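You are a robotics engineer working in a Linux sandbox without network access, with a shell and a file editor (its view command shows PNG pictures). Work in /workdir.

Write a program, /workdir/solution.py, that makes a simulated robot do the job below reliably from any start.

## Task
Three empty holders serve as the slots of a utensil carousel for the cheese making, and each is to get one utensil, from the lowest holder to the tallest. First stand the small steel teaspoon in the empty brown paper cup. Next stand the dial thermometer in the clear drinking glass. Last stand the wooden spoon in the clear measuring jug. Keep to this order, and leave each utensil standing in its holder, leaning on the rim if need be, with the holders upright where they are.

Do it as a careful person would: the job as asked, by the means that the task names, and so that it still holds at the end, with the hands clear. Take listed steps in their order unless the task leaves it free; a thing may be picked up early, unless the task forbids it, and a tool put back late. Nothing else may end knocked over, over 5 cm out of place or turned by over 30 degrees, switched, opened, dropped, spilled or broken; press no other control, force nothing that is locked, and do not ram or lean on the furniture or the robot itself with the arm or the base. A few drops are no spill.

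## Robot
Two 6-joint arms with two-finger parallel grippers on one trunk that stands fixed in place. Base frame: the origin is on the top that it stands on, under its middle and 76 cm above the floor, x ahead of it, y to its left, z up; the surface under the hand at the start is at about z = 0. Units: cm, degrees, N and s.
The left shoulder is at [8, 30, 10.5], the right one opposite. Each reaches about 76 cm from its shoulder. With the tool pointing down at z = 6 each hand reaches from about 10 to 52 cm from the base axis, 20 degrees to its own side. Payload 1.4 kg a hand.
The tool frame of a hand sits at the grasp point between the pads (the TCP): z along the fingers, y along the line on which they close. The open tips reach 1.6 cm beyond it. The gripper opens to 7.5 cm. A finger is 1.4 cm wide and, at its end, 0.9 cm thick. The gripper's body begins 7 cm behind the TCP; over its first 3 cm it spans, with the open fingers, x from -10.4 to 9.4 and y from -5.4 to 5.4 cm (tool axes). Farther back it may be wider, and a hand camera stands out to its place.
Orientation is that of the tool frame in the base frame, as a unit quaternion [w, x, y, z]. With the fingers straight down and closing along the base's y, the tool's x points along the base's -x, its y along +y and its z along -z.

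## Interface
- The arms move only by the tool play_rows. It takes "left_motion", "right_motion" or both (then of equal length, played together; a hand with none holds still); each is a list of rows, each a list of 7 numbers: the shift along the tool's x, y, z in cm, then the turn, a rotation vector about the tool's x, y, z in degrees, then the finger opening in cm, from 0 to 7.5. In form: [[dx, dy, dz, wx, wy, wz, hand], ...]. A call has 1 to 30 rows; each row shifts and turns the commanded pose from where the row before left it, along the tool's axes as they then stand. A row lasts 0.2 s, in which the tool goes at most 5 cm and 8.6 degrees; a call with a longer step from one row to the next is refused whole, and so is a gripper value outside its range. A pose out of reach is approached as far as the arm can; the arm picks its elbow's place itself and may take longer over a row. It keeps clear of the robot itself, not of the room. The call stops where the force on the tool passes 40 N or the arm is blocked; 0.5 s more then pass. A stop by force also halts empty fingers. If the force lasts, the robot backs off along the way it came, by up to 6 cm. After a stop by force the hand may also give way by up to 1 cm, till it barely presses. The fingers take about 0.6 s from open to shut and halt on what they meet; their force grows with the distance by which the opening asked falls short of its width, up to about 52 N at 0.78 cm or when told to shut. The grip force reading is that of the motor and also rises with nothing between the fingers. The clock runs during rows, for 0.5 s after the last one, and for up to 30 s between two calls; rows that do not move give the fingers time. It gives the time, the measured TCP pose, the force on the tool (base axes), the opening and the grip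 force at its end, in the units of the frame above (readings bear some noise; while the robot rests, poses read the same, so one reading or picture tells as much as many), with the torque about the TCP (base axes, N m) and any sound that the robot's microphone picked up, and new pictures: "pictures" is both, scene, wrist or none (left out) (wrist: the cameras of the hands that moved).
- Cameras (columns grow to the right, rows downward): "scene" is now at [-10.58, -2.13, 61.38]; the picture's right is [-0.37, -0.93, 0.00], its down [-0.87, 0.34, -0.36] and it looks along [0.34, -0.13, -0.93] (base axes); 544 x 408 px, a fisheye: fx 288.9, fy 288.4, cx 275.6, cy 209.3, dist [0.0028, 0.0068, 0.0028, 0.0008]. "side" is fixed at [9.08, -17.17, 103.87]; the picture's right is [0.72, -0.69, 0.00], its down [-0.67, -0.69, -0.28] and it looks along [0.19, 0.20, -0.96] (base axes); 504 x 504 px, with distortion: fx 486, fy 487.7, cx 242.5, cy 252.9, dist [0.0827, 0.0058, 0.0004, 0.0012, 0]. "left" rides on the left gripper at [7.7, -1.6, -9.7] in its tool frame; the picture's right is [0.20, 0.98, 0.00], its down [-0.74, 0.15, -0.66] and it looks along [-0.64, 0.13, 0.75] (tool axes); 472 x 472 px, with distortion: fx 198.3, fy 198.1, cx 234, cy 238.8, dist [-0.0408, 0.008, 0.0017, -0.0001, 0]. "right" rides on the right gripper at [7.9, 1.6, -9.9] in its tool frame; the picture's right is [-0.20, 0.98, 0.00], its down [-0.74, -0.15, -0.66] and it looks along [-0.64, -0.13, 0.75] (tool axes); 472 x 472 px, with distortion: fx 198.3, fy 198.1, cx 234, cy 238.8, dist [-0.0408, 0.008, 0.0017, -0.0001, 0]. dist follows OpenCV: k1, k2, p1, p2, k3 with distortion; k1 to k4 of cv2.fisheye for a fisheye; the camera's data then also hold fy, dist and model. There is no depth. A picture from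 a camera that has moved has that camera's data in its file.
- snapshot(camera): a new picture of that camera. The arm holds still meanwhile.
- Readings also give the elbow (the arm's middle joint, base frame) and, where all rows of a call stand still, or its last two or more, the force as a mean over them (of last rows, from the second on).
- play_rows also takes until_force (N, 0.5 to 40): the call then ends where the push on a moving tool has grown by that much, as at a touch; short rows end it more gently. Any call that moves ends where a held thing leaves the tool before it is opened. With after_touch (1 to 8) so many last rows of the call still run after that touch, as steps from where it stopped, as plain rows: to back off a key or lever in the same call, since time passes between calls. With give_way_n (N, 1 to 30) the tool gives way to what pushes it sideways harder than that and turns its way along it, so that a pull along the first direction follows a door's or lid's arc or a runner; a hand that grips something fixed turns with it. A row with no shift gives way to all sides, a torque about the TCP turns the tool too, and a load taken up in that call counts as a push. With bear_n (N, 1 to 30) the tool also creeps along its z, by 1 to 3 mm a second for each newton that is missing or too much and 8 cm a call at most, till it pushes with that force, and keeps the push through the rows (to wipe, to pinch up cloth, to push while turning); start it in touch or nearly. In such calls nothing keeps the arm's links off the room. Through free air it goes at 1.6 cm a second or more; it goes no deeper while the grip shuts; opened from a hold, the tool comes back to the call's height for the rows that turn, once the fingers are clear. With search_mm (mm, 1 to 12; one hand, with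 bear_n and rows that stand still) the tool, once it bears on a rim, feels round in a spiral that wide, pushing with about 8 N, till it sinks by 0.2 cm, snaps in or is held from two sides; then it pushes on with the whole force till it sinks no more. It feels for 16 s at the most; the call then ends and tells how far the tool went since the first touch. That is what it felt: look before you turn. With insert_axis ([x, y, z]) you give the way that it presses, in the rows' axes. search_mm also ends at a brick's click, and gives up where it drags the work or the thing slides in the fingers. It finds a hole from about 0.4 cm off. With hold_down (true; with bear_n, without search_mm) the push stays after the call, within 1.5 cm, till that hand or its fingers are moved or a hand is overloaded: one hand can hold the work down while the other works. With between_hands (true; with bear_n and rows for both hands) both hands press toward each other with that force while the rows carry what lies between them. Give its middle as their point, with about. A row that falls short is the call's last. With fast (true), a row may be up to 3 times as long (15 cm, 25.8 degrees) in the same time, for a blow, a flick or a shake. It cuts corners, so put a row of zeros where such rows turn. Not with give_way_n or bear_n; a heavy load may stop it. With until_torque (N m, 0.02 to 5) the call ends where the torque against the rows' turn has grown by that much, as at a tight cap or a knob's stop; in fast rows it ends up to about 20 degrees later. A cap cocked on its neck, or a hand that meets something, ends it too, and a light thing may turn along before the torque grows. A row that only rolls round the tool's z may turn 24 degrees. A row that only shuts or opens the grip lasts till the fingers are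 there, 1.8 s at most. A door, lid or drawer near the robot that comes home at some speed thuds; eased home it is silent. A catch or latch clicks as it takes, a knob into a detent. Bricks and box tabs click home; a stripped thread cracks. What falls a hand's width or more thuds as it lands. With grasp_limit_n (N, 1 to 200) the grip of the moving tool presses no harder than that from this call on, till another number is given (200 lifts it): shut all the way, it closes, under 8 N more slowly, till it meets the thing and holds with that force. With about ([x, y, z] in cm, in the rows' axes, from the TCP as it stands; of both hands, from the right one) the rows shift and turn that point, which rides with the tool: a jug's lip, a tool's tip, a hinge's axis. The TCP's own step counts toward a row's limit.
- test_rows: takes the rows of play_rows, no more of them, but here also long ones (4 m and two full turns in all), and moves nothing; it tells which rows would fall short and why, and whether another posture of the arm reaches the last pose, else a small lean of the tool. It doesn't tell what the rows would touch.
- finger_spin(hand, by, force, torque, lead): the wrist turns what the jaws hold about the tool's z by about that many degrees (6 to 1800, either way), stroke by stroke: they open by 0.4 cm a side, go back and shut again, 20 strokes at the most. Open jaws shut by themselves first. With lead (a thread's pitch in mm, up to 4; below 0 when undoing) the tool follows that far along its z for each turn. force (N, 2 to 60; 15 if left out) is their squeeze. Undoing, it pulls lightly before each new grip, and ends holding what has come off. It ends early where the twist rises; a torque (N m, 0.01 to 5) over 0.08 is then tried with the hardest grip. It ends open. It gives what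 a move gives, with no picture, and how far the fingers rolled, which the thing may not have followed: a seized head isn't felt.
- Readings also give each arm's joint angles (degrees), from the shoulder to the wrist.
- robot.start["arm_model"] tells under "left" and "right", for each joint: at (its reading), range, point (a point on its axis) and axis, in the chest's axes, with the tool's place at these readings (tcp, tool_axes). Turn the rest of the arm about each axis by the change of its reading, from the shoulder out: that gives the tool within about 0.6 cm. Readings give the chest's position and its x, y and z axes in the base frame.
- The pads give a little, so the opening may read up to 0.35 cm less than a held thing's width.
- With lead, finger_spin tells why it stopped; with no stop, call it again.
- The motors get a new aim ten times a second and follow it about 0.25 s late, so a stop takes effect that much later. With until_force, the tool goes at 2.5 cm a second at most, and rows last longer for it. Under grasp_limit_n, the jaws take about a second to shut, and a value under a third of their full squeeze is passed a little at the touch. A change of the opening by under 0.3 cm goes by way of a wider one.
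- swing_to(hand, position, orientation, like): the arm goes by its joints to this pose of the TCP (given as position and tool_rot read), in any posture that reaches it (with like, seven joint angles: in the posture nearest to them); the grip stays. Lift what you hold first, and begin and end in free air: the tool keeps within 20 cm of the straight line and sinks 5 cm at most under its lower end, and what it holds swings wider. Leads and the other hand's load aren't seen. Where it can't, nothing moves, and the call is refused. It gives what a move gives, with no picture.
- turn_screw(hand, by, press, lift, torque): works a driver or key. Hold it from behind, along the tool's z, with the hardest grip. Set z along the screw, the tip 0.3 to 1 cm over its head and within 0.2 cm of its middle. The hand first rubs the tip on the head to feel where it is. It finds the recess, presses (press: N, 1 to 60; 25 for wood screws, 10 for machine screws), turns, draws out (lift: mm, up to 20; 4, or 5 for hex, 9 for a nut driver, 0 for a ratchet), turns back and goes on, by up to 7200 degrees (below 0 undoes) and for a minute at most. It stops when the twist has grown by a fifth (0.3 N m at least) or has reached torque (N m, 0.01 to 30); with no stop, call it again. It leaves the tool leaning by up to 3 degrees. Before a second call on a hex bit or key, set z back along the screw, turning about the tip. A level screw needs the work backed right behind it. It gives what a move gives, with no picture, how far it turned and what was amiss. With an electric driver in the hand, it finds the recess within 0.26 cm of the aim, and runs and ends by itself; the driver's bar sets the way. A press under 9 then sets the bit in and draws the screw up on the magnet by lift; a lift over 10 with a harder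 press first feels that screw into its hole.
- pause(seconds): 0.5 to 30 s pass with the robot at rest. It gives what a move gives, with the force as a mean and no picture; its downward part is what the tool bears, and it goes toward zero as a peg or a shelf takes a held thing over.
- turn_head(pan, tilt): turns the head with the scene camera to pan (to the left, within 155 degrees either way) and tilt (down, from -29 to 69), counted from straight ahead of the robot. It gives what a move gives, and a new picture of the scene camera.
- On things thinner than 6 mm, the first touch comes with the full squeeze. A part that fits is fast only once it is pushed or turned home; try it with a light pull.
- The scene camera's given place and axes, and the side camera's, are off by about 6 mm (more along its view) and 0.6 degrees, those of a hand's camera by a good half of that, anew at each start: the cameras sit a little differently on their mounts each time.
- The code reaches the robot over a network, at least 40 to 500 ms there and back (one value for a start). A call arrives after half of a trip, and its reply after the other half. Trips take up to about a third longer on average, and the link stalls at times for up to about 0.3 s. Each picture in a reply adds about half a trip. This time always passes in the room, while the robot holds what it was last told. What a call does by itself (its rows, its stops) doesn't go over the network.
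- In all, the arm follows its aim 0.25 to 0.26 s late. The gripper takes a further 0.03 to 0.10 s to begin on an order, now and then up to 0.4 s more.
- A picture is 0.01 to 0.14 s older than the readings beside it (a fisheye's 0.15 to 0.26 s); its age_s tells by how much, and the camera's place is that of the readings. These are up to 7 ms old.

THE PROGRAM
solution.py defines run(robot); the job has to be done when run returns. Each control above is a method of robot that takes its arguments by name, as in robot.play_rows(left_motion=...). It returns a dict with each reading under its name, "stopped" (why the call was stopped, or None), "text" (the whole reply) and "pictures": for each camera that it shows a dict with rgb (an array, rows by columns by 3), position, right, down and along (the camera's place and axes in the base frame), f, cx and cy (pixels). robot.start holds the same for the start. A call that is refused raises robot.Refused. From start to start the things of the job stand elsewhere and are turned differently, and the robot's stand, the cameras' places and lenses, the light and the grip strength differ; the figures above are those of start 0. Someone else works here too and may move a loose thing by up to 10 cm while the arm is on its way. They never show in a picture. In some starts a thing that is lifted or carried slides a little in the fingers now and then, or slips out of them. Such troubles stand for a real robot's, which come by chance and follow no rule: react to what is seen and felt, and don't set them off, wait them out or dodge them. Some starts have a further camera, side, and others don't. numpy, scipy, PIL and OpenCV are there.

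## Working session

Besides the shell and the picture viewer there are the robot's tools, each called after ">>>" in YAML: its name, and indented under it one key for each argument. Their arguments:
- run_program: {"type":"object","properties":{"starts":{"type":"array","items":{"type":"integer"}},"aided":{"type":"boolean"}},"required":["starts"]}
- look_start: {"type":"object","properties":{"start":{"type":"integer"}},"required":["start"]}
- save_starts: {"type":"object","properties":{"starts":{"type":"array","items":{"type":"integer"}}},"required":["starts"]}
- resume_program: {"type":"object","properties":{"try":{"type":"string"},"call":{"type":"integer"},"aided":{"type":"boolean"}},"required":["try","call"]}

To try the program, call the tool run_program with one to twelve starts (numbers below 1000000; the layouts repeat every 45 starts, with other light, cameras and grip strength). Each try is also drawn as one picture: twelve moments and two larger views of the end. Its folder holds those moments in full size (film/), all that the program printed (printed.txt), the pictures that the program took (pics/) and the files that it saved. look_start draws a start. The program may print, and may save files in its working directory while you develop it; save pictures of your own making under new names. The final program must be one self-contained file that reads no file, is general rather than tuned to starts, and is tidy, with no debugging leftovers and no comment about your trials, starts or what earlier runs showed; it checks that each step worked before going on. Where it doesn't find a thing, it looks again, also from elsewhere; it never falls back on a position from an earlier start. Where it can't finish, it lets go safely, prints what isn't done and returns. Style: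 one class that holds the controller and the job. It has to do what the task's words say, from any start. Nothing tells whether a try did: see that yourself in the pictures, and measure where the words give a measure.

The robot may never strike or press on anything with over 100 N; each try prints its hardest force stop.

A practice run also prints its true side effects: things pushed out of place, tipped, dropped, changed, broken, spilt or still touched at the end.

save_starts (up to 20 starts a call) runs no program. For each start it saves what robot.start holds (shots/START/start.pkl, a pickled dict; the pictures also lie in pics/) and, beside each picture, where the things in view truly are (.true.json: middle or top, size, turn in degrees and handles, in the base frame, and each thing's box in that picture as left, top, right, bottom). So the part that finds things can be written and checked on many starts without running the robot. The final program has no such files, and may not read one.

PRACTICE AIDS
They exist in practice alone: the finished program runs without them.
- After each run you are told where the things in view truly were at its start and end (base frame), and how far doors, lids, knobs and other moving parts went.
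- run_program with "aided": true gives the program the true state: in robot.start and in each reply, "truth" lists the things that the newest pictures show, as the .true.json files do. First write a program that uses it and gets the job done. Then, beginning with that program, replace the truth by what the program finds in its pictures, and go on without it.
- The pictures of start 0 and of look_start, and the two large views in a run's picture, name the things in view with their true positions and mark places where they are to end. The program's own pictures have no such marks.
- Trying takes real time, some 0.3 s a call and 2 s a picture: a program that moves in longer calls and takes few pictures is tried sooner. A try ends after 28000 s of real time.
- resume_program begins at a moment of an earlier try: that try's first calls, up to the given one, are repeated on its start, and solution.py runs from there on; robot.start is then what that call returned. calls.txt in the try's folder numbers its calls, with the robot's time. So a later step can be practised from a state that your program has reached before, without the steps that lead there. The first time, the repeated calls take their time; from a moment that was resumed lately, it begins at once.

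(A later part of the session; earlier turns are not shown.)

```bash
cd /workdir; mkdir -p dev view; cat > dev/common.py <<'E'
import pickle, json, glob, os, numpy as np
def load(s):
    d=pickle.load(open(f'/workdir/shots/{s}/start.pkl','rb'))
    T={}
    allt=[]
    for f in sorted(glob.glob(f'/workdir/shots/{s}/pics/*.true.json')):
        for t in json.load(open(f))['things']:
            if not any(t['name']==u['name'] and t['centre']==u['centre'] for u in allt):
                allt.append(t)
            T.setdefault(t['name'],t)
    return d,T,allt
E
python3 -c "
import sys; sys.path.insert(0,'dev')
from common import *
for s in range(60):
    d,T,A=load(s)
    o=f'{s:2d} '
    for n in ['teaspoon','paper cup','dial thermometer','drinking glass','wooden spoon','measuring jug']:
        t=T.get(n)
        o+=' | '+(f\"{t['centre'][0]:5.1f} {t['centre'][1]:5.1f} {t['yaw']:4.0f}\" if t else '???')
    print(o, list(d['pictures']), d['head pan, tilt'])
for s in range(60):
    d,T,A=load(s)
    print(s,[ (T[n]['size'],T[n]['foot_top_z'][0]) for n in ['teaspoon','paper cup','dial thermometer','drinking glass','wooden spoon','measuring jug'] if n in T])
"
```

```text
 0  |  10.0  -9.9   56 |  29.7 -16.7   24 |  31.9  15.3   85 |  45.0  -9.2 -170 |  21.4   8.0 -100 |  45.1  10.3   98 ['scene', 'right', 'left', 'side'] [-21.5, 68.7]
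 1  |  27.0 -25.6   88 |  37.0 -23.0  -90 |  36.7  18.2   84 |  38.9  -8.8 -162 |  18.7   9.1   88 |  50.7  12.5    2 ['scene', 'right', 'left', 'side'] [14.1, 52.3]
 2  |  28.7 -12.7  167 |  37.0 -23.0  -90 |  36.6  11.8   96 |  52.0 -12.3  115 |  18.8  14.1  106 |  50.4   8.5  -81 ['scene', 'right', 'left', 'side'] [16.8, 68.1]
 3  |  21.8  -7.5  105 |  35.5 -20.0 -179 |  38.5  -0.4  -90 |  48.9  -3.3  -13 |  27.0  22.3   88 |  50.0  17.1   93 ['scene', 'right', 'left', 'side'] [-18.0, 55.7]
 4  |  15.7 -22.3  172 |  32.0 -18.0  -90 |  33.5  -0.4  -90 |  43.7  -4.2  162 |  21.2   7.4  -69 |  43.0  13.5  -90 ['scene', 'right', 'left', 'side'] [-16.6, 57.2]
 5  |  14.3 -17.1 -106 |  37.0 -13.0  -90 |  36.8  25.0   95 |  50.4   1.2  -92 |  22.8  14.4  -78 |  51.3  25.5  107 ['scene', 'right', 'left', 'side'] [-15.9, 66.3]
 6  |  17.6 -16.8   96 |  32.4 -13.8  104 |  35.7   8.3  -80 |  50.6   0.3   47 |  21.6  15.6 -103 |  51.0  18.4   90 ['scene', 'right', 'left', 'side'] [-19.9, 68.8]
 7  |  21.4 -19.1  -87 |  32.9 -20.0  -74 |  36.8   3.9  -98 |  49.4  -3.1  -17 |  15.9  13.8  163 |  49.9  14.0  -91 ['scene', 'right', 'left', 'side'] [8.7, 56.0]
 8  |  22.5 -23.9    9 |  37.0 -18.0  -90 |  38.5  -0.4  -90 |  53.1  -9.0   86 |  20.8   2.2  129 |  42.8  24.1   -1 ['scene', 'right', 'left', 'side'] [24.9, 64.7]
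 9  |  13.0 -13.5 -150 |  30.9 -20.1  -94 |  28.2  13.5  104 |  45.9  -8.3 -160 |  17.5  14.7  -90 |  43.8   8.5   90 ['scene', 'right', 'left', 'side'] [-4.3, 45.4]
10  |  19.8  -5.6   90 |  37.0 -18.0  -90 |  38.5  -0.4  -90 |  51.4  -8.2   14 |  19.1  13.0  148 |  51.3   8.8   99 ['scene', 'right', 'left', 'side'] [-22.5, 68.8]
11  |  19.6 -19.3   29 |  37.0 -13.0  -90 |  20.0   2.7 -154 |  49.3  -4.0  -94 |  18.7  18.5    9 |  50.2  17.1  -87 ['scene', 'right', 'left', 'side'] [-22.7, 68.8]
12  |  20.3 -16.3  -35 |  37.0 -13.0  -90 |  37.4  25.4   83 |  53.5   0.2 -116 |  24.3  16.4 -106 |  52.5  21.5   89 ['scene', 'right', 'left', 'side'] [7.2, 37.8]
13  |  21.7  -4.5 -178 |  37.0 -13.0  -90 |  38.5   4.6  -90 |  52.9  -2.2    9 |  21.5  17.9  105 |  48.0  18.5  -90 ['scene', 'right', 'left', 'side'] [-9.3, 68.8]
14  |  24.0 -17.6 -127 |  37.0 -13.0  -90 |  38.5   4.6  -90 |  51.8   0.1 -122 |  20.9  11.5  -36 |  48.0  18.5  -90 ['scene', 'right', 'left', 'side'] [-13.9, 50.6]
15  |  20.5  -0.2 -175 |  37.0 -13.0  -90 |  38.5   4.6  -90 |  52.8   2.1  -89 |  19.1  15.2  -25 |  48.0  18.5  -90 ['scene', 'right', 'left', 'side'] [10.9, 52.4]
16  |  23.0 -17.2  -45 |  37.0 -13.0  -90 |  38.5   4.6  -90 |  51.7   3.1   -5 |  24.2  15.3   57 |  48.0  18.5  -90 ['scene', 'right', 'left', 'side'] [-18.7, 43.6]
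17  |  17.5 -14.6  -98 |  37.0 -13.0  -90 |  38.5   4.6  -90 |  50.4  -3.0  -73 |  17.8   9.5  -92 |  50.5  23.3  -79 ['scene', 'right', 'left', 'side'] [-9.8, 36.2]
18  |  22.4 -30.1   59 |  37.0 -23.0  -90 |  31.8  19.8   83 |  44.8  -8.6  -60 |  17.8   9.4  109 |  48.1  15.0 -154 ['scene', 'right', 'left', 'side'] [10.6, 39.8]
19  |  21.0  -5.0 -140 |  32.0 -18.0  -90 |  33.5  -0.4  -90 |  48.6  -9.5  -94 |  11.2  12.4  173 |  45.1  23.2  175 ['scene', 'right', 'left', 'side'] [-7.2, 46.8]
20  |  16.1  -3.2   88 |  37.0 -13.0  -90 |  37.8  18.1   88 |  48.2   2.7 -105 |  23.9  23.1  106 |  51.0  19.9  -76 ['scene', 'right', 'left', 'side'] [3.0, 42.9]
21  |  21.7 -38.5 -158 |  37.0 -33.0  -90 |  38.5 -15.4  -90 |  52.2 -24.9   94 |  20.2  -6.6   45 |  49.8   1.5   93 ['scene', 'right', 'left', 'side'] [-31.9, 62.1]
22  |  14.2  -5.0  132 |  32.0 -18.0  -90 |  33.5  -0.4  -90 |  46.4  -6.5   40 |  20.2  21.4   96 |  46.2  12.4  104 ['scene', 'right', 'left', 'side'] [4.1, 64.7]
23  |  19.6 -44.0 -156 |  37.0 -33.0  -90 |  38.5 -15.4  -90 |  47.9 -14.7    1 |  17.4  -7.1  107 |  45.7   7.4 -157 ['scene', 'right', 'left', 'side'] [-37.7, 48.9]
24  |  11.9  -8.1  -74 |  27.8 -18.2   70 |  31.3  11.3  -86 |  47.0  -8.4  -68 |  24.0  10.0  -90 |  43.2   9.8  -96 ['scene', 'right', 'left', 'side'] [24.9, 68.8]
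25  |   5.9 -15.3  116 |  27.0 -18.0  -90 |  28.5  -0.4  -90 |  41.4   0.9   21 |   6.0  12.3  180 |  41.4  19.5   99 ['scene', 'right', 'left', 'side'] [18.5, 67.2]
26  |  18.0   7.7  -87 |  32.0  12.0  -90 |  33.5  29.6  -90 |  46.2  25.2  -82 |  11.4  47.2   37 |  37.0  51.8   90 ['scene', 'right', 'left', 'side'] [39.6, 43.5]
27  |  23.3 -22.8  -41 |  37.0 -23.0  -90 |  38.5  -5.4  -90 |  51.3  -7.2   -1 |  22.3  12.4  -49 |  50.5  11.7  -73 ['scene', 'right', 'left', 'side'] [20.4, 63.5]
28  |  17.4 -19.4 -174 |  32.0 -18.0  -90 |  33.5  -0.4  -90 |  45.1   4.6 -119 |  21.8  14.5   71 |  43.0  21.5    1 ['scene', 'right', 'left', 'side'] [0.7, 49.0]
29  |  18.7 -14.0 -148 |  37.0 -13.0  -90 |  38.5   4.6  -90 |  54.4   3.3  -87 |  21.6  11.5  136 |  48.0  18.5  -90 ['scene', 'right', 'left', 'side'] [3.1, 68.8]
30  |  20.5  17.0 -131 |  37.0  27.0  -90 |  38.5  44.6  -90 |  51.5  40.0 -173 |  18.7  48.1 -147 |  44.8  66.1   -2 ['scene', 'right', 'left', 'side'] [27.9, 33.1]
31  |  25.0  16.2   75 |  37.0  27.0  -90 |  38.5  44.6  -90 |  52.7  40.3  172 |  17.2  54.6  139 |  52.1  61.9  -91 ['scene', 'right', 'left', 'side'] [28.7, 61.3]
32  |  19.0 -16.7  167 |  35.6 -10.5  -90 |  38.5  10.5  -92 |  50.6  -2.8  178 |  17.0  16.2   89 |  51.1  17.7  -73 ['scene', 'right', 'left', 'side'] [7.3, 63.6]
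33  |  26.2 -28.9  -78 |  37.0 -23.0  -90 |  38.5  -5.4  -90 |  52.0  -5.8  139 |  20.6  11.6   97 |  43.8  16.8  175 ['scene', 'right', 'left', 'side'] [18.8, 58.3]
34  |  12.8  -9.5 -169 |  28.0  -5.7   81 |  38.5   4.6  -90 |  52.2  -3.7  151 |  20.6  17.1   70 |  51.3  13.8   81 ['scene', 'right', 'left', 'side'] [-13.6, 44.8]
35  |  17.8  -9.1  -95 |  32.0 -18.0  -90 |  33.5  -0.4  -90 |  47.3  -4.3 -172 |  22.9  20.0 -106 |  43.0  13.5  -90 ['scene', 'right', 'left', 'side'] [30.1, 68.8]
36  |  14.8 -10.5   61 |  37.0 -13.0  -90 |  38.5   4.6  -90 |  53.0   2.6 -105 |  19.7  14.5 -111 |  51.6  23.3   83 ['scene', 'right', 'left', 'side'] [-10.2, 47.6]
37  |  19.7 -16.9   34 |  37.0 -23.0  -90 |  38.5  -5.4  -90 |  53.8  -8.8  -82 |  19.6   6.5  -58 |  50.5  13.1   79 ['scene', 'right', 'left', 'side'] [-20.9, 61.6]
38  |  23.5  -8.3    3 |  26.8 -17.7 -178 |  48.4   7.4    7 |  51.9  -7.9 -103 |  24.3  12.4  121 |  47.2  22.2   91 ['scene', 'right', 'left', 'side'] [15.3, 52.2]
39  |  21.7  -9.5  -31 |  37.0 -23.0  -90 |  38.5  -5.4  -90 |  52.7 -12.4  -98 |  24.9  12.8   99 |  51.6  14.2  106 ['scene', 'right', 'left', 'side'] [17.7, 59.0]
40  |  15.8  -7.2   72 |  37.0  -3.0  -90 |  24.6  31.0  137 |  50.8  11.2   28 |  17.6  16.3 -177 |  49.5  31.1 -171 ['scene', 'right', 'left', 'side'] [42.3, 43.1]
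41  |  24.5 -16.8  -61 |  37.0 -18.0  -90 |  38.5  -0.4  -90 |  52.2  -8.9   98 |  19.9   5.4 -120 |  48.0  13.5  -90 ['scene', 'right', 'left', 'side'] [-19.2, 68.8]
42  |  14.2  13.8  101 |  37.0  17.0  -90 |  38.5  34.6  -90 |  53.4  26.3  -86 |  18.3  53.2  139 |  50.7  54.9  100 ['scene', 'right', 'left', 'side'] [29.8, 39.0]
43  |  23.2 -22.7  -49 |  37.0 -18.0  -90 |  38.5  -0.4  -90 |  53.6  -8.4    2 |  26.0  12.8   79 |  48.0  13.5  -90 ['scene', 'right', 'left', 'side'] [-3.8, 54.7]
44  |  20.8 -35.8 -113 |  37.0 -33.0  -90 |  42.1 -12.3  -92 |  54.0  -7.9   90 |  19.3 -13.1  -25 |  41.8   7.9  176 ['scene', 'right', 'left', 'side'] [-29.2, 62.5]
45  |  10.0  -9.9   56 |  29.7 -16.7   24 |  31.9  15.3   85 |  45.0  -9.2 -170 |  21.4   8.0 -100 |  45.1  10.3   98 ['scene', 'right', 'left', 'side'] [12.5, 60.2]
46  |  27.0 -25.6   88 |  37.0 -23.0  -90 |  36.7  18.2   84 |  38.9  -8.8 -162 |  18.7   9.1   88 |  50.7  12.5    2 ['scene', 'right', 'left', 'side'] [-4.2, 49.5]
47  |  28.7 -12.7  167 |  37.0 -23.0  -90 |  36.6  11.8   96 |  52.0 -12.3  115 |  18.8  14.1  106 |  50.4   8.5  -81 ['scene', 'right', 'left', 'side'] [-18.7, 41.5]
48  |  21.8  -7.5  105 |  35.5 -20.0 -179 |  38.5  -0.4  -90 |  48.9  -3.3  -13 |  27.0  22.3   88 |  50.0  17.1   93 ['scene', 'right', 'left', 'side'] [10.2, 37.3]
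49  |  15.7 -22.3  172 |  32.0 -18.0  -90 |  33.5  -0.4  -90 |  43.7  -4.2  162 |  21.2   7.4  -69 |  43.0  13.5  -90 ['scene', 'right', 'left', 'side'] [15.4, 64.7]
50  |  14.3 -17.1 -106 |  37.0 -13.0  -90 |  36.8  25.0   95 |  50.4   1.2  -92 |  22.8  14.4  -78 |  51.3  25.5  107 ['scene', 'right', 'left', 'side'] [5.6, 42.1]
51  |  17.6 -16.8   96 |  32.4 -13.8  104 |  35.7   8.3  -80 |  50.6   0.3   47 |  21.6  15.6 -103 |  51.0  18.4   90 ['scene', 'right', 'left', 'side'] [12.4, 39.1]
52  |  21.4 -19.1  -87 |  32.9 -20.0  -74 |  36.8   3.9  -98 |  49.4  -3.1  -17 |  15.9  13.8  163 |  49.9  14.0  -91 ['scene', 'right', 'left', 'side'] [-12.1, 62.9]
53  |  22.5 -23.9    9 |  37.0 -18.0  -90 |  38.5  -0.4  -90 |  53.1  -9.0   86 |  20.8   2.2  129 |  42.8  24.1   -1 ['scene', 'right', 'left', 'side'] [-7.8, 39.8]
54  |  13.0 -13.5 -150 |  30.9 -20.1  -94 |  28.2  13.5  104 |  45.9  -8.3 -160 |  17.5  14.7  -90 |  43.8   8.5   90 ['scene', 'right', 'left', 'side'] [4.0, 56.8]
55  |  19.8  -5.6   90 |  37.0 -18.0  -90 |  38.5  -0.4  -90 |  51.4  -8.2   14 |  19.1  13.0  148 |  51.3   8.8   99 ['scene', 'right', 'left', 'side'] [-16.9, 61.5]
56  |  19.6 -19.3   29 |  37.0 -13.0  -90 |  20.0   2.7 -154 |  49.3  -4.0  -94 |  18.7  18.5    9 |  50.2  17.1  -87 ['scene', 'right', 'left', 'side'] [-20.4, 44.8]
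57  |  20.3 -16.3  -35 |  37.0 -13.0  -90 |  37.4  25.4   83 |  53.5   0.2 -116 |  24.3  16.4 -106 |  52.5  21.5   89 ['scene', 'right', 'left', 'side'] [15.2, 68.8]
58  |  21.7  -4.5 -178 |  37.0 -13.0  -90 |  38.5   4.6  -90 |  52.9  -2.2    9 |  21.5  17.9  105 |  48.0  18.5  -90 ['scene', 'right', 'left', 'side'] [19.4, 39.4]
59  |  24.0 -17.6 -127 |  37.0 -13.0  -90 |  38.5   4.6  -90 |  51.8   0.1 -122 |  20.9  11.5  -36 |  48.0  18.5  -90 ['scene', 'right', 'left', 'side'] [12.6, 40.4]
0 [([14.0, 2.9, 1.4], 0.0), ([11.2, 11.2, 8.0], 0.0), ([24.5, 5.0, 1.2], 0.0), ([9.6, 9.4, 11.2], 0.0), ([29.9, 4.8, 1.6], 0.0), ([17.3, 12.0, 14.5], 0.0)]
1 [([14.0, 2.9, 1.4], 0.0), ([11.2, 11.2, 8.0], 0.0), ([24.5, 5.0, 1.2], 0.0), ([9.6, 9.4, 11.2], 0.0), ([29.9, 4.8, 1.6], 0.0), ([17.3, 12.0, 14.5], 0.0)]
2 [([14.0, 2.9, 1.4], 0.0), ([11.2, 11.2, 8.0], 0.0), ([24.5, 5.0, 1.2], 0.0), ([9.6, 9.4, 11.2], 0.0), ([29.9, 4.8, 1.6], 0.0), ([17.3, 12.0, 14.5], 0.0)]
3 [([14.0, 2.9, 1.4], 0.0), ([11.2, 11.2, 8.0], 0.0), ([24.5, 5.0, 1.2], 0.0), ([9.6, 9.4, 11.2], 0.0), ([29.9, 4.8, 1.6], 0.0), ([17.3, 12.0, 14.5], 0.0)]
4 [([14.0, 2.9, 1.4], 0.0), ([11.2, 11.2, 8.0], 0.0), ([24.5, 5.0, 1.2], 0.0), ([9.6, 9.4, 11.2], 0.0), ([29.9, 4.8, 1.6], 0.0), ([17.3, 12.0, 14.5], 0.0)]
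5 [([14.0, 2.9, 1.4], 0.0), ([11.2, 11.2, 8.0], 0.0), ([24.5, 5.0, 1.2], 0.0), ([9.6, 9.4, 11.2], 0.0), ([29.9, 4.8, 1.6], 0.0), ([17.3, 12.0, 14.5], 0.0)]
6 [([14.0, 2.9, 1.4], 0.0), ([11.2, 11.2, 8.0], 0.0), ([24.5, 5.0, 1.2], 0.0), ([9.6, 9.4, 11.2], 0.0), ([29.9, 4.8, 1.6], 0.0), ([17.3, 12.0, 14.5], 0.0)]
7 [([14.0, 2.9, 1.4], 0.0), ([11.2, 11.2, 8.0], 0.0), ([24.5, 5.0, 1.2], 0.0), ([9.6, 9.4, 11.2], 0.0), ([29.9, 4.8, 1.6], 0.0), ([17.3, 12.0, 14.5], 0.0)]
8 [([14.0, 2.9, 1.4], 0.0), ([11.2, 11.2, 8.0], 0.0), ([24.5, 5.0, 1.2], 0.0), ([9.6, 9.4, 11.2], 0.0), ([29.9, 4.8, 1.6], 0.0), ([17.3, 12.0, 14.5], 0.0)]
9 [([14.0, 2.9, 1.4], 0.0), ([11.2, 11.2, 8.0], 0.0), ([24.5, 5.0, 1.2], 0.0), ([9.6, 9.4, 11.2], 0.0), ([29.9, 4.8, 1.6], 0.0), ([17.3, 12.0, 14.5], 0.0)]
10 [([14.0, 2.9, 1.4], 0.0), ([11.2, 11.2, 8.0], 0.0), ([24.5, 5.0, 1.2], 0.0), ([9.6, 9.4, 11.2], 0.0), ([29.9, 4.8, 1.6], 0.0), ([17.3, 12.0, 14.5], 0.0)]
11 [([14.0, 2.9, 1.4], 0.0), ([11.2, 11.2, 8.0], 0.0), ([24.5, 5.0, 1.2], 0.0), ([9.6, 9.4, 11.2], 0.0), ([29.9, 4.8, 1.6], 0.0), ([17.3, 12.0, 14.5], 0.0)]
12 [([14.0, 2.9, 1.4], 0.0), ([11.2, 11.2, 8.0], 0.0), ([24.5, 5.0, 1.2], 0.0), ([9.6, 9.4, 11.2], 0.0), ([29.9, 4.8, 1.6], 0.0), ([17.3, 12.0, 14.5], 0.0)]
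13 [([14.0, 2.9, 1.4], 0.0), ([11.2, 11.2, 8.0], 0.0), ([24.5, 5.0, 1.2], 0.0), ([9.6, 9.4, 11.2], 0.0), ([29.9, 4.8, 1.6], 0.0), ([17.3, 12.0, 14.5], 0.0)]
14 [([14.0, 2.9, 1.4], 0.0), ([11.2, 11.2, 8.0], 0.0), ([24.5, 5.0, 1.2], 0.0), ([9.6, 9.4, 11.2], 0.0), ([29.9, 4.8, 1.6], 0.0), ([17.3, 12.0, 14.5], 0.0)]
15 [([14.0, 2.9, 1.4], 0.0), ([11.2, 11.2, 8.0], 0.0), ([24.5, 5.0, 1.2], 0.0), ([9.6, 9.4, 11.2], 0.0), ([29.9, 4.8, 1.6], 0.0), ([17.3, 12.0, 14.5], 0.0)]
16 [([14.0, 2.9, 1.4], 0.0), ([11.2, 11.2, 8.0], 0.0), ([24.5, 5.0, 1.2], 0.0), ([9.6, 9.4, 11.2], 0.0), ([29.9, 4.8, 1.6], 0.0), ([17.3, 12.0, 14.5], 0.0)]
17 [([14.0, 2.9, 1.4], 0.0), ([11.2, 11.2, 8.0], 0.0), ([24.5, 5.0, 1.2], 0.0), ([9.6, 9.4, 11.2], 0.0), ([29.9, 4.8, 1.6], 0.0), ([17.3, 12.0, 14.5], 0.0)]
18 [([14.0, 2.9, 1.4], 0.0), ([11.2, 11.2, 8.0], 0.0), ([24.5, 5.0, 1.2], 0.0), ([9.6, 9.4, 11.2], 0.0), ([29.9, 4.8, 1.6], 0.0), ([17.3, 12.0, 14.5], 0.0)]
19 [([14.0, 2.9, 1.4], 0.0), ([11.2, 11.2, 8.0], 0.0), ([24.5, 5.0, 1.2], 0.0), ([9.6, 9.4, 11.2], 0.0), ([29.9, 4.8, 1.6], 0.0), ([17.3, 12.0, 14.5], 0.0)]
20 [([14.0, 2.9, 1.4], 0.0), ([11.2, 11.2, 8.0], 0.0), ([24.5, 5.0, 1.2], 0.0), ([9.6, 9.4, 11.2], 0.0), ([29.9, 4.8, 1.6], 0.0), ([17.3, 12.0, 14.5], 0.0)]
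21 [([14.0, 2.9, 1.4], 0.0), ([11.2, 11.2, 8.0], 0.0), ([24.5, 5.0, 1.2], 0.0), ([9.6, 9.4, 11.2], 0.0), ([29.9, 4.8, 1.6], 0.0), ([17.3, 12.0, 14.5], 0.0)]
22 [([14.0, 2.9, 1.4], 0.0), ([11.2, 11.2, 8.0], 0.0), ([24.5, 5.0, 1.2], 0.0), ([9.6, 9.4, 11.2], 0.0), ([29.9, 4.8, 1.6], 0.0), ([17.3, 12.0, 14.5], 0.0)]
23 [([14.0, 2.9, 1.4], 0.0), ([11.2, 11.2, 8.0], 0.0), ([24.5, 5.0, 1.2], 0.0), ([9.6, 9.4, 11.2], 0.0), ([29.9, 4.8, 1.6], 0.0), ([17.3, 12.0, 14.5], 0.0)]
24 [([14.0, 2.9, 1.4], 0.0), ([11.2, 11.2, 8.0], 0.0), ([24.5, 5.0, 1.2], 0.0), ([9.6, 9.4, 11.2], 0.0), ([29.9, 4.8, 1.6], 0.0), ([17.3, 12.0, 14.5], 0.0)]
25 [([14.0, 2.9, 1.4], 0.0), ([11.2, 11.2, 8.0], 0.0), ([24.5, 5.0, 1.2], 0.0), ([9.6, 9.4, 11.2], 0.0), ([29.9, 4.8, 1.6], 0.0), ([17.3, 12.0, 14.5], 0.0)]
26 [([14.0, 2.9, 1.4], 0.0), ([11.2, 11.2, 8.0], 0.0), ([24.5, 5.0, 1.2], 0.0), ([9.6, 9.4, 11.2], 0.0), ([29.9, 4.8, 1.6], 0.0), ([17.3, 12.0, 14.5], 0.0)]
27 [([14.0, 2.9, 1.4], 0.0), ([11.2, 11.2, 8.0], 0.0), ([24.5, 5.0, 1.2], 0.0), ([9.6, 9.4, 11.2], 0.0), ([29.9, 4.8, 1.6], 0.0), ([17.3, 12.0, 14.5], 0.0)]
28 [([14.0, 2.9, 1.4], 0.0), ([11.2, 11.2, 8.0], 0.0), ([24.5, 5.0, 1.2], 0.0), ([9.6, 9.4, 11.2], 0.0), ([29.9, 4.8, 1.6], 0.0), ([17.3, 12.0, 14.5], 0.0)]
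29 [([14.0, 2.9, 1.4], 0.0), ([11.2, 11.2, 8.0], 0.0), ([24.5, 5.0, 1.2], 0.0), ([9.6, 9.4, 11.2], 0.0), ([29.9, 4.8, 1.6], 0.0), ([17.3, 12.0, 14.5], 0.0)]
30 [([14.0, 2.9, 1.4], 0.0), ([11.2, 11.2, 8.0], 0.0), ([24.5, 5.0, 1.2], 0.0), ([9.6, 9.4, 11.2], 0.0), ([29.9, 4.8, 1.6], 0.0), ([17.3, 12.0, 14.5], 0.0)]
31 [([14.0, 2.9, 1.4], 0.0), ([11.2, 11.2, 8.0], 0.0), ([24.5, 5.0, 1.2], 0.0), ([9.6, 9.4, 11.2], 0.0), ([29.9, 4.8, 1.6], 0.0), ([17.3, 12.0, 14.5], 0.0)]
32 [([14.0, 2.9, 1.4], 0.0), ([11.2, 11.2, 8.0], 0.0), ([24.5, 5.0, 1.2], 0.0), ([9.6, 9.4, 11.2], 0.0), ([29.9, 4.8, 1.6], 0.0), ([17.3, 12.0, 14.5], 0.0)]
33 [([14.0, 2.9, 1.4], 0.0), ([11.2, 11.2, 8.0], 0.0), ([24.5, 5.0, 1.2], 0.0), ([9.6, 9.4, 11.2], 0.0), ([29.9, 4.8, 1.6], 0.0), ([17.3, 12.0, 14.5], 0.0)]
34 [([14.0, 2.9, 1.4], 0.0), ([11.2, 11.2, 8.0], 0.0), ([24.5, 5.0, 1.2], 0.0), ([9.6, 9.4, 11.2], 0.0), ([29.9, 4.8, 1.6], 0.0), ([17.3, 12.0, 14.5], 0.0)]
35 [([14.0, 2.9, 1.4], 0.0), ([11.2, 11.2, 8.0], 0.0), ([24.5, 5.0, 1.2], 0.0), ([9.6, 9.4, 11.2], 0.0), ([29.9, 4.8, 1.6], 0.0), ([17.3, 12.0, 14.5], 0.0)]
36 [([14.0, 2.9, 1.4], 0.0), ([11.2, 11.2, 8.0], 0.0), ([24.5, 5.0, 1.2], 0.0), ([9.6, 9.4, 11.2], 0.0), ([29.9, 4.8, 1.6], 0.0), ([17.3, 12.0, 14.5], 0.0)]
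37 [([14.0, 2.9, 1.4], 0.0), ([11.2, 11.2, 8.0], 0.0), ([24.5, 5.0, 1.2], 0.0), ([9.6, 9.4, 11.2], 0.0), ([29.9, 4.8, 1.6], 0.0), ([17.3, 12.0, 14.5], 0.0)]
38 [([14.0, 2.9, 1.4], 0.0), ([11.2, 11.2, 8.0], 0.0), ([24.5, 5.0, 1.2], 0.0), ([9.6, 9.4, 11.2], 0.0), ([29.9, 4.8, 1.6], 0.0), ([17.3, 12.0, 14.5], 0.0)]
39 [([14.0, 2.9, 1.4], 0.0), ([11.2, 11.2, 8.0], 0.0), ([24.5, 5.0, 1.2], 0.0), ([9.6, 9.4, 11.2], 0.0), ([29.9, 4.8, 1.6], 0.0), ([17.3, 12.0, 14.5], 0.0)]
40 [([14.0, 2.9, 1.4], 0.0), ([11.2, 11.2, 8.0], 0.0), ([24.5, 5.0, 1.2], 0.0), ([9.6, 9.4, 11.2], 0.0), ([29.9, 4.8, 1.6], 0.0), ([17.3, 12.0, 14.5], 0.0)]
41 [([14.0, 2.9, 1.4], 0.0), ([11.2, 11.2, 8.0], 0.0), ([24.5, 5.0, 1.2], 0.0), ([9.6, 9.4, 11.2], 0.0), ([29.9, 4.8, 1.6], 0.0), ([17.3, 12.0, 14.5], 0.0)]
42 [([14.0, 2.9, 1.4], 0.0), ([11.2, 11.2, 8.0], 0.0), ([24.5, 5.0, 1.2], 0.0), ([9.6, 9.4, 11.2], 0.0), ([29.9, 4.8, 1.6], 0.0), ([17.3, 12.0, 14.5], 0.0)]
43 [([14.0, 2.9, 1.4], 0.0), ([11.2, 11.2, 8.0], 0.0), ([24.5, 5.0, 1.2], 0.0), ([9.6, 9.4, 11.2], 0.0), ([29.9, 4.8, 1.6], 0.0), ([17.3, 12.0, 14.5], 0.0)]
44 [([14.0, 2.9, 1.4], 0.0), ([11.2, 11.2, 8.0], 0.0), ([24.5, 5.0, 1.2], 0.0), ([9.6, 9.4, 11.2], 0.0), ([29.9, 4.8, 1.6], 0.0), ([17.3, 12.0, 14.5], 0.0)]
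45 [([14.0, 2.9, 1.4], 0.0), ([11.2, 11.2, 8.0], 0.0), ([24.5, 5.0, 1.2], 0.0), ([9.6, 9.4, 11.2], 0.0), ([29.9, 4.8, 1.6], 0.0), ([17.3, 12.0, 14.5], 0.0)]
46 [([14.0, 2.9, 1.4], 0.0), ([11.2, 11.2, 8.0], 0.0), ([24.5, 5.0, 1.2], 0.0), ([9.6, 9.4, 11.2], 0.0), ([29.9, 4.8, 1.6], 0.0), ([17.3, 12.0, 14.5], 0.0)]
47 [([14.0, 2.9, 1.4], 0.0), ([11.2, 11.2, 8.0], 0.0), ([24.5, 5.0, 1.2], 0.0), ([9.6, 9.4, 11.2], 0.0), ([29.9, 4.8, 1.6], 0.0), ([17.3, 12.0, 14.5], 0.0)]
48 [([14.0, 2.9, 1.4], 0.0), ([11.2, 11.2, 8.0], 0.0), ([24.5, 5.0, 1.2], 0.0), ([9.6, 9.4, 11.2], 0.0), ([29.9, 4.8, 1.6], 0.0), ([17.3, 12.0, 14.5], 0.0)]
49 [([14.0, 2.9, 1.4], 0.0), ([11.2, 11.2, 8.0], 0.0), ([24.5, 5.0, 1.2], 0.0), ([9.6, 9.4, 11.2], 0.0), ([29.9, 4.8, 1.6], 0.0), ([17.3, 12.0, 14.5], 0.0)]
50 [([14.0, 2.9, 1.4], 0.0), ([11.2, 11.2, 8.0], 0.0), ([24.5, 5.0, 1.2], 0.0), ([9.6, 9.4, 11.2], 0.0), ([29.9, 4.8, 1.6], 0.0), ([17.3, 12.0, 14.5], 0.0)]
51 [([14.0, 2.9, 1.4], 0.0), ([11.2, 11.2, 8.0], 0.0), ([24.5, 5.0, 1.2], 0.0), ([9.6, 9.4, 11.2], 0.0), ([29.9, 4.8, 1.6], 0.0), ([17.3, 12.0, 14.5], 0.0)]
52 [([14.0, 2.9, 1.4], 0.0), ([11.2, 11.2, 8.0], 0.0), ([24.5, 5.0, 1.2], 0.0), ([9.6, 9.4, 11.2], 0.0), ([29.9, 4.8, 1.6], 0.0), ([17.3, 12.0, 14.5], 0.0)]
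53 [([14.0, 2.9, 1.4], 0.0), ([11.2, 11.2, 8.0], 0.0), ([24.5, 5.0, 1.2], 0.0), ([9.6, 9.4, 11.2], 0.0), ([29.9, 4.8, 1.6], 0.0), ([17.3, 12.0, 14.5], 0.0)]
54 [([14.0, 2.9, 1.4], 0.0), ([11.2, 11.2, 8.0], 0.0), ([24.5, 5.0, 1.2], 0.0), ([9.6, 9.4, 11.2], 0.0), ([29.9, 4.8, 1.6], 0.0), ([17.3, 12.0, 14.5], 0.0)]
55 [([14.0, 2.9, 1.4], 0.0), ([11.2, 11.2, 8.0], 0.0), ([24.5, 5.0, 1.2], 0.0), ([9.6, 9.4, 11.2], 0.0), ([29.9, 4.8, 1.6], 0.0), ([17.3, 12.0, 14.5], 0.0)]
56 [([14.0, 2.9, 1.4], 0.0), ([11.2, 11.2, 8.0], 0.0), ([24.5, 5.0, 1.2], 0.0), ([9.6, 9.4, 11.2], 0.0), ([29.9, 4.8, 1.6], 0.0), ([17.3, 12.0, 14.5], 0.0)]
57 [([14.0, 2.9, 1.4], 0.0), ([11.2, 11.2, 8.0], 0.0), ([24.5, 5.0, 1.2], 0.0), ([9.6, 9.4, 11.2], 0.0), ([29.9, 4.8, 1.6], 0.0), ([17.3, 12.0, 14.5], 0.0)]
58 [([14.0, 2.9, 1.4], 0.0), ([11.2, 11.2, 8.0], 0.0), ([24.5, 5.0, 1.2], 0.0), ([9.6, 9.4, 11.2], 0.0), ([29.9, 4.8, 1.6], 0.0), ([17.3, 12.0, 14.5], 0.0)]
59 [([14.0, 2.9, 1.4], 0.0), ([11.2, 11.2, 8.0], 0.0), ([24.5, 5.0, 1.2], 0.0), ([9.6, 9.4, 11.2], 0.0), ([29.9, 4.8, 1.6], 0.0), ([17.3, 12.0, 14.5], 0.0)]
```

```bash
cd /workdir; python3 -c "
import sys; sys.path.insert(0,'dev')
from common import *
for s in range(46):
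    d,T,A=load(s)
    print(s,d['left_position'],d['right_position'],d['chest position'],d['pictures']['scene']['position'],d['pictures']['side']['position'] if 'side' in d['pictures'] else None)
    print('    ',[(t['name'],t['centre'][:2],t.get('foot_top_z',[0,0])[1]) for t in A if t['name'] not in ['teaspoon','paper cup','dial thermometer','drinking glass','wooden spoon','measuring jug'] and 'button' not in t['name'] and abs(t['centre'][1])<45 and t['centre'][0]<55])
"
```

```text
0 [39.88, 29.75, 13.16] [39.84, -29.78, 13.09] [-0.01, 0.01, 10.51] [-10.58  -2.13  61.38] [  9.08 -17.17 103.87]
     [('paper cup of salt', [33.1, -34.7], 8.0), ('dough scraper', [47.7, -27.4], 2.1), ('ricotta basket', [47.0, 38.5], 7.3), ('dough scraper', [46.1, -23.2], 1.9)]
1 [39.59, 29.75, 13.2] [39.87, -29.76, 13.11] [-0.0, -0.01, 10.52] [-8.4   1.92 63.35] [ 25.57  -6.88 107.24]
     [('paper cup of salt', [38.1, -39.7], 8.0), ('ricotta basket', [52.0, 33.5], 7.3), ('dough scraper', [51.1, -28.2], 1.9), ('dough scraper', [52.7, -32.4], 2.1)]
2 [39.86, 29.68, 12.64] [39.89, -29.76, 13.07] [0.01, -0.03, 10.5] [-10.35   1.7   61.44] [  5.8   -7.99 105.5 ]
     [('paper cup of salt', [38.1, -39.7], 8.0), ('ricotta basket', [52.0, 33.5], 7.3), ('dough scraper', [51.1, -28.2], 1.9), ('dough scraper', [52.7, -32.4], 2.1)]
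3 [39.83, 29.8, 12.98] [39.87, -29.79, 13.09] [-0.0, -0.0, 10.48] [-8.9  -2.31 62.89] [ 39.02   4.62 108.03]
     [('paper cup of salt', [38.1, -34.7], 8.0), ('dough scraper', [52.7, -27.4], 2.1), ('ricotta basket', [52.0, 38.5], 7.3), ('dough scraper', [51.1, -23.2], 1.9)]
4 [39.92, 29.74, 11.92] [39.71, -29.79, 13.2] [0.01, -0.02, 10.5] [-9.01 -2.08 62.7 ] [ 15.73  -8.37 106.21]
     [('paper cup of salt', [33.1, -34.7], 8.0), ('ricotta basket', [47.0, 38.5], 7.3), ('dough scraper', [47.7, -27.4], 2.1), ('dough scraper', [46.1, -23.2], 1.9)]
5 [39.87, 29.7, 13.15] [39.83, -29.74, 13.09] [-0.02, 0.01, 10.49] [-10.09  -1.69  61.63] [ -2.58  -3.17 108.25]
     [('paper cup of salt', [38.1, -29.7], 8.0), ('dough scraper', [52.7, -22.4], 2.1), ('ricotta basket', [52.0, 43.5], 7.3), ('dough scraper', [51.1, -18.2], 1.9)]
6 [39.72, 29.72, 13.19] [39.84, -29.75, 13.11] [0.01, -0.03, 10.5] [-10.54  -1.98  61.37] [ -0.63 -16.69 101.42]
     [('paper cup of salt', [38.1, -29.7], 8.0), ('dough scraper', [52.7, -22.4], 2.1), ('ricotta basket', [52.0, 43.5], 7.3), ('dough scraper', [51.1, -18.2], 1.9)]
7 [39.82, 29.77, 13.17] [39.78, -29.74, 13.08] [0.0, 0.01, 10.5] [-8.66  1.12 62.85] [  2.68  17.49 102.78]
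     [('paper cup of salt', [38.1, -34.7], 8.0), ('dough scraper', [52.7, -27.4], 2.1), ('ricotta basket', [52.0, 38.5], 7.3), ('dough scraper', [51.1, -23.2], 1.9)]
8 [39.96, 29.77, 12.49] [39.78, -29.76, 13.09] [0.0, -0.0, 10.49] [-10.24   2.68  61.8 ] [ 23.36  -9.37 104.02]
     [('paper cup of salt', [38.1, -34.7], 8.0), ('ricotta basket', [52.0, 38.5], 7.3), ('dough scraper', [52.7, -27.4], 2.1), ('dough scraper', [51.1, -23.2], 1.9)]
9 [39.64, 29.73, 13.27] [39.89, -29.74, 13.1] [-0.0, -0.01, 10.51] [-7.52 -0.64 64.33] [  5.63   6.18 105.34]
     [('ricotta basket', [47.0, 33.5], 7.3), ('dough scraper', [46.1, -28.2], 1.9), ('dough scraper', [47.7, -32.4], 2.1), ('paper cup of salt', [33.1, -39.7], 8.0)]
10 [39.98, 29.77, 11.46] [39.95, -29.68, 13.08] [-0.02, -0.0, 10.52] [-10.64  -2.23  61.37] [ 19.26   0.42 106.84]
     [('paper cup of salt', [38.1, -34.7], 8.0), ('ricotta basket', [52.0, 38.5], 7.3), ('dough scraper', [52.7, -27.4], 2.1), ('dough scraper', [51.1, -23.2], 1.9)]
11 [39.93, 29.74, 11.9] [39.91, -29.77, 13.08] [0.02, 0.0, 10.49] [-10.64  -2.24  61.37] [  3.93  -0.84 105.09]
     [('paper cup of salt', [38.1, -29.7], 8.0), ('dough scraper', [52.7, -22.4], 2.1), ('ricotta basket', [52.0, 43.5], 7.3), ('dough scraper', [51.1, -18.2], 1.9)]
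12 [39.89, 29.71, 13.3] [39.75, -29.76, 13.2] [-0.01, -0.0, 10.5] [-6.96  1.14 65.5 ] [ -0.81  -3.99 104.01]
     [('paper cup of salt', [38.1, -29.7], 8.0), ('dough scraper', [52.7, -22.4], 2.1), ('ricotta basket', [52.0, 43.5], 7.3), ('dough scraper', [51.1, -18.2], 1.9)]
13 [30.7, 29.74, 13.11] [39.95, -29.76, 13.07] [-0.01, -0.01, 10.5] [-10.28  -0.94  61.37] [ 15.88  -3.54 107.85]
     [('paper cup of salt', [38.1, -29.7], 8.0), ('dough scraper', [52.7, -22.4], 2.1), ('dough scraper', [51.1, -18.2], 1.9), ('ricotta basket', [52.0, 43.5], 7.3)]
14 [30.77, 29.75, 12.73] [39.95, -29.79, 13.03] [-0.01, -0.01, 10.5] [-8.22 -1.92 63.57] [ 35.47  12.2  105.03]
     [('paper cup of salt', [38.1, -29.7], 8.0), ('dough scraper', [52.7, -22.4], 2.1), ('dough scraper', [51.1, -18.2], 1.9), ('ricotta basket', [52.0, 43.5], 7.3)]
15 [30.73, 29.72, 13.15] [39.97, -29.74, 13.07] [-0.01, 0.03, 10.5] [-8.31  1.48 63.33] [ 30.91   2.29 107.23]
     [('paper cup of salt', [38.1, -29.7], 8.0), ('dough scraper', [52.7, -22.4], 2.1), ('dough scraper', [51.1, -18.2], 1.9), ('ricotta basket', [52.0, 43.5], 7.3)]
16 [39.68, 29.77, 14.69] [39.7, -29.78, 13.16] [-0.01, -0.0, 10.48] [-7.8  -2.78 64.6 ] [ 25.28  -5.29 107.8 ]
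     [('paper cup of salt', [38.1, -29.7], 8.0), ('dough scraper', [52.7, -22.4], 2.1), ('ricotta basket', [52.0, 43.5], 7.3), ('dough scraper', [51.1, -18.2], 1.9)]
17 [38.83, 21.96, 13.32] [39.91, -29.78, 13.09] [0.0, 0.01, 10.51] [-6.92 -1.57 65.76] [ 29.91  27.57 142.05]
     [('paper cup of salt', [38.1, -29.7], 8.0), ('dough scraper', [52.7, -22.4], 2.1), ('dough scraper', [51.1, -18.2], 1.9), ('ricotta basket', [52.0, 43.5], 7.3)]
18 [39.83, 29.72, 13.16] [39.8, -29.76, 13.1] [-0.01, -0.01, 10.5] [-7.19  1.65 65.19] [ 26.54  20.24 106.92]
     [('paper cup of salt', [38.1, -39.7], 8.0), ('ricotta basket', [52.0, 33.5], 7.3), ('dough scraper', [51.1, -28.2], 1.9), ('dough scraper', [52.7, -32.4], 2.1)]
19 [30.71, 29.74, 13.13] [39.86, -29.76, 13.11] [0.01, 0.0, 10.51] [-7.69 -1.04 64.12] [  2.61  11.38 104.57]
     [('paper cup of salt', [33.1, -34.7], 8.0), ('dough scraper', [47.7, -27.4], 2.1), ('dough scraper', [46.1, -23.2], 1.9), ('ricotta basket', [47.0, 38.5], 7.3)]
20 [39.91, 29.71, 12.5] [39.87, -29.72, 13.1] [0.01, -0.01, 10.5] [-7.29  0.46 64.72] [ 18.2    0.79 109.61]
     [('paper cup of salt', [38.1, -29.7], 8.0), ('dough scraper', [52.7, -22.4], 2.1), ('ricotta basket', [52.0, 43.5], 7.3), ('dough scraper', [51.1, -18.2], 1.9)]
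21 [39.89, 29.76, 11.97] [16.71, -53.57, 13.09] [0.01, 0.0, 10.51] [-10.32  -3.54  62.1 ] [ 29.4   15.47 109.26]
     [('ricotta basket', [52.0, 23.5], 7.3)]
22 [39.98, 29.74, 11.4] [39.69, -29.73, 13.14] [0.01, 0.0, 10.5] [-9.65  0.45 61.81] [ 13.48 -14.56 106.59]
     [('paper cup of salt', [33.1, -34.7], 8.0), ('ricotta basket', [47.0, 38.5], 7.3), ('dough scraper', [47.7, -27.4], 2.1), ('dough scraper', [46.1, -23.2], 1.9)]
23 [39.89, 29.78, 12.53] [17.27, -53.44, 13.11] [0.0, -0.01, 10.5] [-9.52 -5.01 63.82] [ 19.51  -2.48 113.67]
     [('ricotta basket', [52.0, 23.5], 7.3)]
24 [39.84, 29.73, 13.42] [39.87, -29.76, 13.12] [0.01, -0.01, 10.5] [-10.74   2.44  61.37] [ 24.61 -18.09 104.56]
     [('paper cup of salt', [33.1, -34.7], 8.0), ('dough scraper', [47.7, -27.4], 2.1), ('ricotta basket', [47.0, 38.5], 7.3), ('dough scraper', [46.1, -23.2], 1.9)]
25 [30.67, 29.73, 13.38] [39.83, -29.73, 13.11] [-0.0, -0.0, 10.51] [-10.28   1.91  61.54] [ 19.31  -4.99 108.83]
     [('dough scraper', [42.7, -27.4], 2.1), ('dough scraper', [41.1, -23.2], 1.9), ('paper cup of salt', [28.1, -34.7], 8.0), ('ricotta basket', [42.0, 38.5], 7.3)]
26 [39.71, 29.72, 13.28] [38.75, -21.98, 13.19] [-0.01, 0.02, 10.49] [-9.31  5.52 64.62] [ 27.3   25.71 120.42]
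     [('steel dish', [27.7, -21.5], 3.3), ('skimmer', [28.8, -34.6], 4.0), ('paper cup of salt', [33.1, -4.7], 8.0), ('dough scraper', [46.1, 6.8], 1.9), ('stock pot', [49.8, -43.1], 21.1), ('induction hob', [49.8, -40.5], 6.0), ('dough scraper', [47.7, 2.6], 2.1)]
27 [39.62, 29.68, 13.16] [39.8, -29.74, 13.1] [0.01, -0.01, 10.52] [-9.9   2.28 61.93] [ -0.71  -7.9  101.18]
     [('paper cup of salt', [38.1, -39.7], 8.0), ('ricotta basket', [52.0, 33.5], 7.3), ('dough scraper', [51.1, -28.2], 1.9), ('dough scraper', [52.7, -32.4], 2.1)]
28 [38.65, 29.63, 16.13] [39.92, -29.74, 13.07] [-0.01, 0.0, 10.51] [-7.83  0.09 63.8 ] [ 17.96  -4.95 106.2 ]
     [('paper cup of salt', [33.1, -34.7], 8.0), ('dough scraper', [47.7, -27.4], 2.1), ('dough scraper', [46.1, -23.2], 1.9), ('ricotta basket', [47.0, 38.5], 7.3)]
29 [39.67, 29.71, 14.23] [39.86, -29.8, 13.08] [0.01, 0.02, 10.52] [-10.21   0.32  61.37] [  7.46  13.22 103.55]
     [('paper cup of salt', [38.1, -29.7], 8.0), ('dough scraper', [52.7, -22.4], 2.1), ('ricotta basket', [52.0, 43.5], 7.3), ('dough scraper', [51.1, -18.2], 1.9)]
30 [39.9, 29.74, 13.03] [23.93, -46.31, 13.02] [-0.02, 0.01, 10.48] [-7.69  4.4  66.27] [ 49.75  26.72 125.77]
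     [('dough scraper', [51.1, 21.8], 1.9), ('paper cup of salt', [38.1, 10.3], 8.0), ('dough scraper', [52.7, 17.6], 2.1), ('skimmer', [33.8, -19.6], 4.0), ('stock pot', [54.8, -28.1], 21.1), ('induction hob', [54.8, -25.5], 6.0), ('steel dish', [32.7, -6.5], 3.3)]
31 [39.84, 29.76, 12.98] [23.87, -46.1, 13.01] [0.0, 0.01, 10.51] [-10.04   3.27  62.19] [ 43.06   1.58 131.85]
     [('dough scraper', [51.1, 21.8], 1.9), ('paper cup of salt', [38.1, 10.3], 8.0), ('dough scraper', [52.7, 17.6], 2.1), ('skimmer', [33.8, -19.6], 4.0), ('stock pot', [54.8, -28.1], 21.1), ('induction hob', [54.8, -25.5], 6.0), ('steel dish', [32.7, -6.5], 3.3)]
32 [39.91, 29.73, 12.16] [39.75, -29.78, 13.12] [-0.01, 0.0, 10.49] [-9.55  0.83 61.93] [ 25.2   -7.08 107.69]
     [('paper cup of salt', [38.1, -29.7], 8.0), ('dough scraper', [52.7, -22.4], 2.1), ('ricotta basket', [52.0, 43.5], 7.3), ('dough scraper', [51.1, -18.2], 1.9)]
33 [39.61, 29.73, 13.15] [39.95, -29.76, 13.08] [0.01, -0.01, 10.49] [-9.22  2.3  62.56] [ 16.19  18.98 104.29]
     [('paper cup of salt', [38.1, -39.7], 8.0), ('ricotta basket', [52.0, 33.5], 7.3), ('dough scraper', [51.1, -28.2], 1.9), ('dough scraper', [52.7, -32.4], 2.1)]
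34 [39.95, 29.74, 12.06] [39.82, -29.77, 13.08] [-0.0, -0.01, 10.48] [-7.67 -2.01 64.42] [ 27.84 -32.21 101.74]
     [('paper cup of salt', [38.1, -29.7], 8.0), ('dough scraper', [52.7, -22.4], 2.1), ('ricotta basket', [52.0, 43.5], 7.3), ('dough scraper', [51.1, -18.2], 1.9)]
35 [39.84, 29.73, 13.49] [39.76, -29.74, 13.1] [0.0, -0.0, 10.5] [-10.98   2.9   61.37] [  4.16  16.74 105.18]
     [('paper cup of salt', [33.1, -34.7], 8.0), ('dough scraper', [47.7, -27.4], 2.1), ('ricotta basket', [47.0, 38.5], 7.3), ('dough scraper', [46.1, -23.2], 1.9)]
36 [39.86, 29.73, 13.21] [39.75, -29.74, 13.13] [0.01, 0.0, 10.48] [-7.82 -1.47 64.01] [  8.56 -15.82 105.97]
     [('paper cup of salt', [38.1, -29.7], 8.0), ('dough scraper', [52.7, -22.4], 2.1), ('ricotta basket', [52.0, 43.5], 7.3), ('dough scraper', [51.1, -18.2], 1.9)]
37 [39.78, 29.71, 13.19] [39.93, -29.78, 13.09] [-0.01, -0.02, 10.52] [-9.68 -2.41 62.16] [ 28.58  19.15 102.8 ]
     [('paper cup of salt', [38.1, -39.7], 8.0), ('ricotta basket', [52.0, 33.5], 7.3), ('dough scraper', [51.1, -28.2], 1.9), ('dough scraper', [52.7, -32.4], 2.1)]
38 [30.57, 29.77, 14.39] [39.85, -29.79, 13.09] [0.0, 0.0, 10.51] [-8.42  2.07 63.36] [ 18.55  22.94 102.42]
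     [('paper cup of salt', [38.1, -34.7], 8.0), ('dough scraper', [52.7, -27.4], 2.1), ('dough scraper', [51.1, -23.2], 1.9), ('ricotta basket', [52.0, 38.5], 7.3)]
39 [39.83, 29.71, 13.2] [39.85, -29.74, 13.09] [-0.01, 0.0, 10.5] [-9.25  2.16 62.48] [ 0.57 -7.99 99.93]
     [('paper cup of salt', [38.1, -39.7], 8.0), ('ricotta basket', [52.0, 33.5], 7.3), ('dough scraper', [51.1, -28.2], 1.9), ('dough scraper', [52.7, -32.4], 2.1)]
40 [39.87, 29.74, 13.15] [39.83, -29.76, 13.1] [-0.02, -0.0, 10.5] [-9.55  5.85 64.68] [ -1.14 -10.21 106.57]
     [('paper cup of salt', [38.1, -19.7], 8.0), ('steel dish', [32.7, -36.5], 3.3), ('dough scraper', [52.7, -12.4], 2.1), ('dough scraper', [51.1, -8.2], 1.9)]
41 [39.83, 29.71, 13.16] [39.76, -29.76, 13.1] [-0.01, -0.01, 10.51] [-10.52  -1.91  61.37] [ 23.33  -4.17 103.44]
     [('paper cup of salt', [38.1, -34.7], 8.0), ('dough scraper', [52.7, -27.4], 2.1), ('ricotta basket', [52.0, 38.5], 7.3), ('dough scraper', [51.1, -23.2], 1.9)]
42 [39.92, 29.71, 11.2] [30.77, -29.73, 13.06] [-0.01, 0.02, 10.5] [-8.17  4.48 65.31] [ 60.01  21.6  119.71]
     [('skimmer', [33.8, -29.6], 4.0), ('steel dish', [32.7, -16.5], 3.3), ('dough scraper', [51.1, 11.8], 1.9), ('stock pot', [54.8, -38.1], 21.1), ('induction hob', [54.8, -35.5], 6.0), ('dough scraper', [52.7, 7.6], 2.1), ('paper cup of salt', [38.1, 0.3], 8.0)]
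43 [40.0, 29.73, 11.72] [39.9, -29.73, 13.1] [-0.01, 0.0, 10.51] [-8.43 -0.5  63.02] [ 13.11   6.83 103.67]
     [('paper cup of salt', [38.1, -34.7], 8.0), ('ricotta basket', [52.0, 38.5], 7.3), ('dough scraper', [52.7, -27.4], 2.1), ('dough scraper', [51.1, -23.2], 1.9)]
44 [39.95, 29.77, 11.65] [39.87, -29.75, 13.11] [0.01, -0.01, 10.49] [-10.19  -3.25  62.06] [ 51.65   2.62 107.56]
     [('ricotta basket', [52.0, 23.5], 7.3), ('dough scraper', [51.1, -38.2], 1.9), ('dough scraper', [52.7, -42.4], 2.1)]
45 [39.88, 29.74, 13.18] [39.85, -29.75, 13.11] [-0.01, -0.02, 10.52] [-9.24  1.5  62.32] [  6.41 -24.88 101.42]
     [('paper cup of salt', [33.1, -34.7], 8.0), ('dough scraper', [47.7, -27.4], 2.1), ('ricotta basket', [47.0, 38.5], 7.3), ('dough scraper', [46.1, -23.2], 1.9)]
```

```bash
cd /workdir; cat > dev/sheet.py <<'E'
import sys; sys.path.insert(0,'/workdir/dev')
from common import *
import cv2
def sheet(ims,cols,out,labels=None):
    h=max(i.shape[0] for i in ims); w=max(i.shape[1] for i in ims)
    rows=(len(ims)+cols-1)//cols
    S=np.zeros((rows*h,cols*w,3),np.uint8)
    for k,i in enumerate(ims):
        i=np.ascontiguousarray(i).copy()
        if i.ndim==2: i=np.dstack([i]*3)
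        if labels: cv2.putText(i,str(labels[k]),(4,16),cv2.FONT_HERSHEY_SIMPLEX,0.55,(0,255,255),2)
        S[k//cols*h:k//cols*h+i.shape[0],k%cols*w:k%cols*w+i.shape[1]]=i
    cv2.imwrite(out,S[...,::-1])
if __name__=='__main__':
    cam=sys.argv[1]; ss=[int(a) for a in sys.argv[3:]]
    sheet([load(s)[0]['pictures'][cam]['rgb'] for s in ss],3,sys.argv[2],ss)
E
python3 dev/sheet.py scene view/a.png 0 1 2 3 4 7 11 12 21; python3 dev/sheet.py scene view/b.png 23 25 26 30 31 38 40 42 44;  python3 dev/sheet.py side view/c.png 1 11 25 26 30 38
```

```text
(no output)
```

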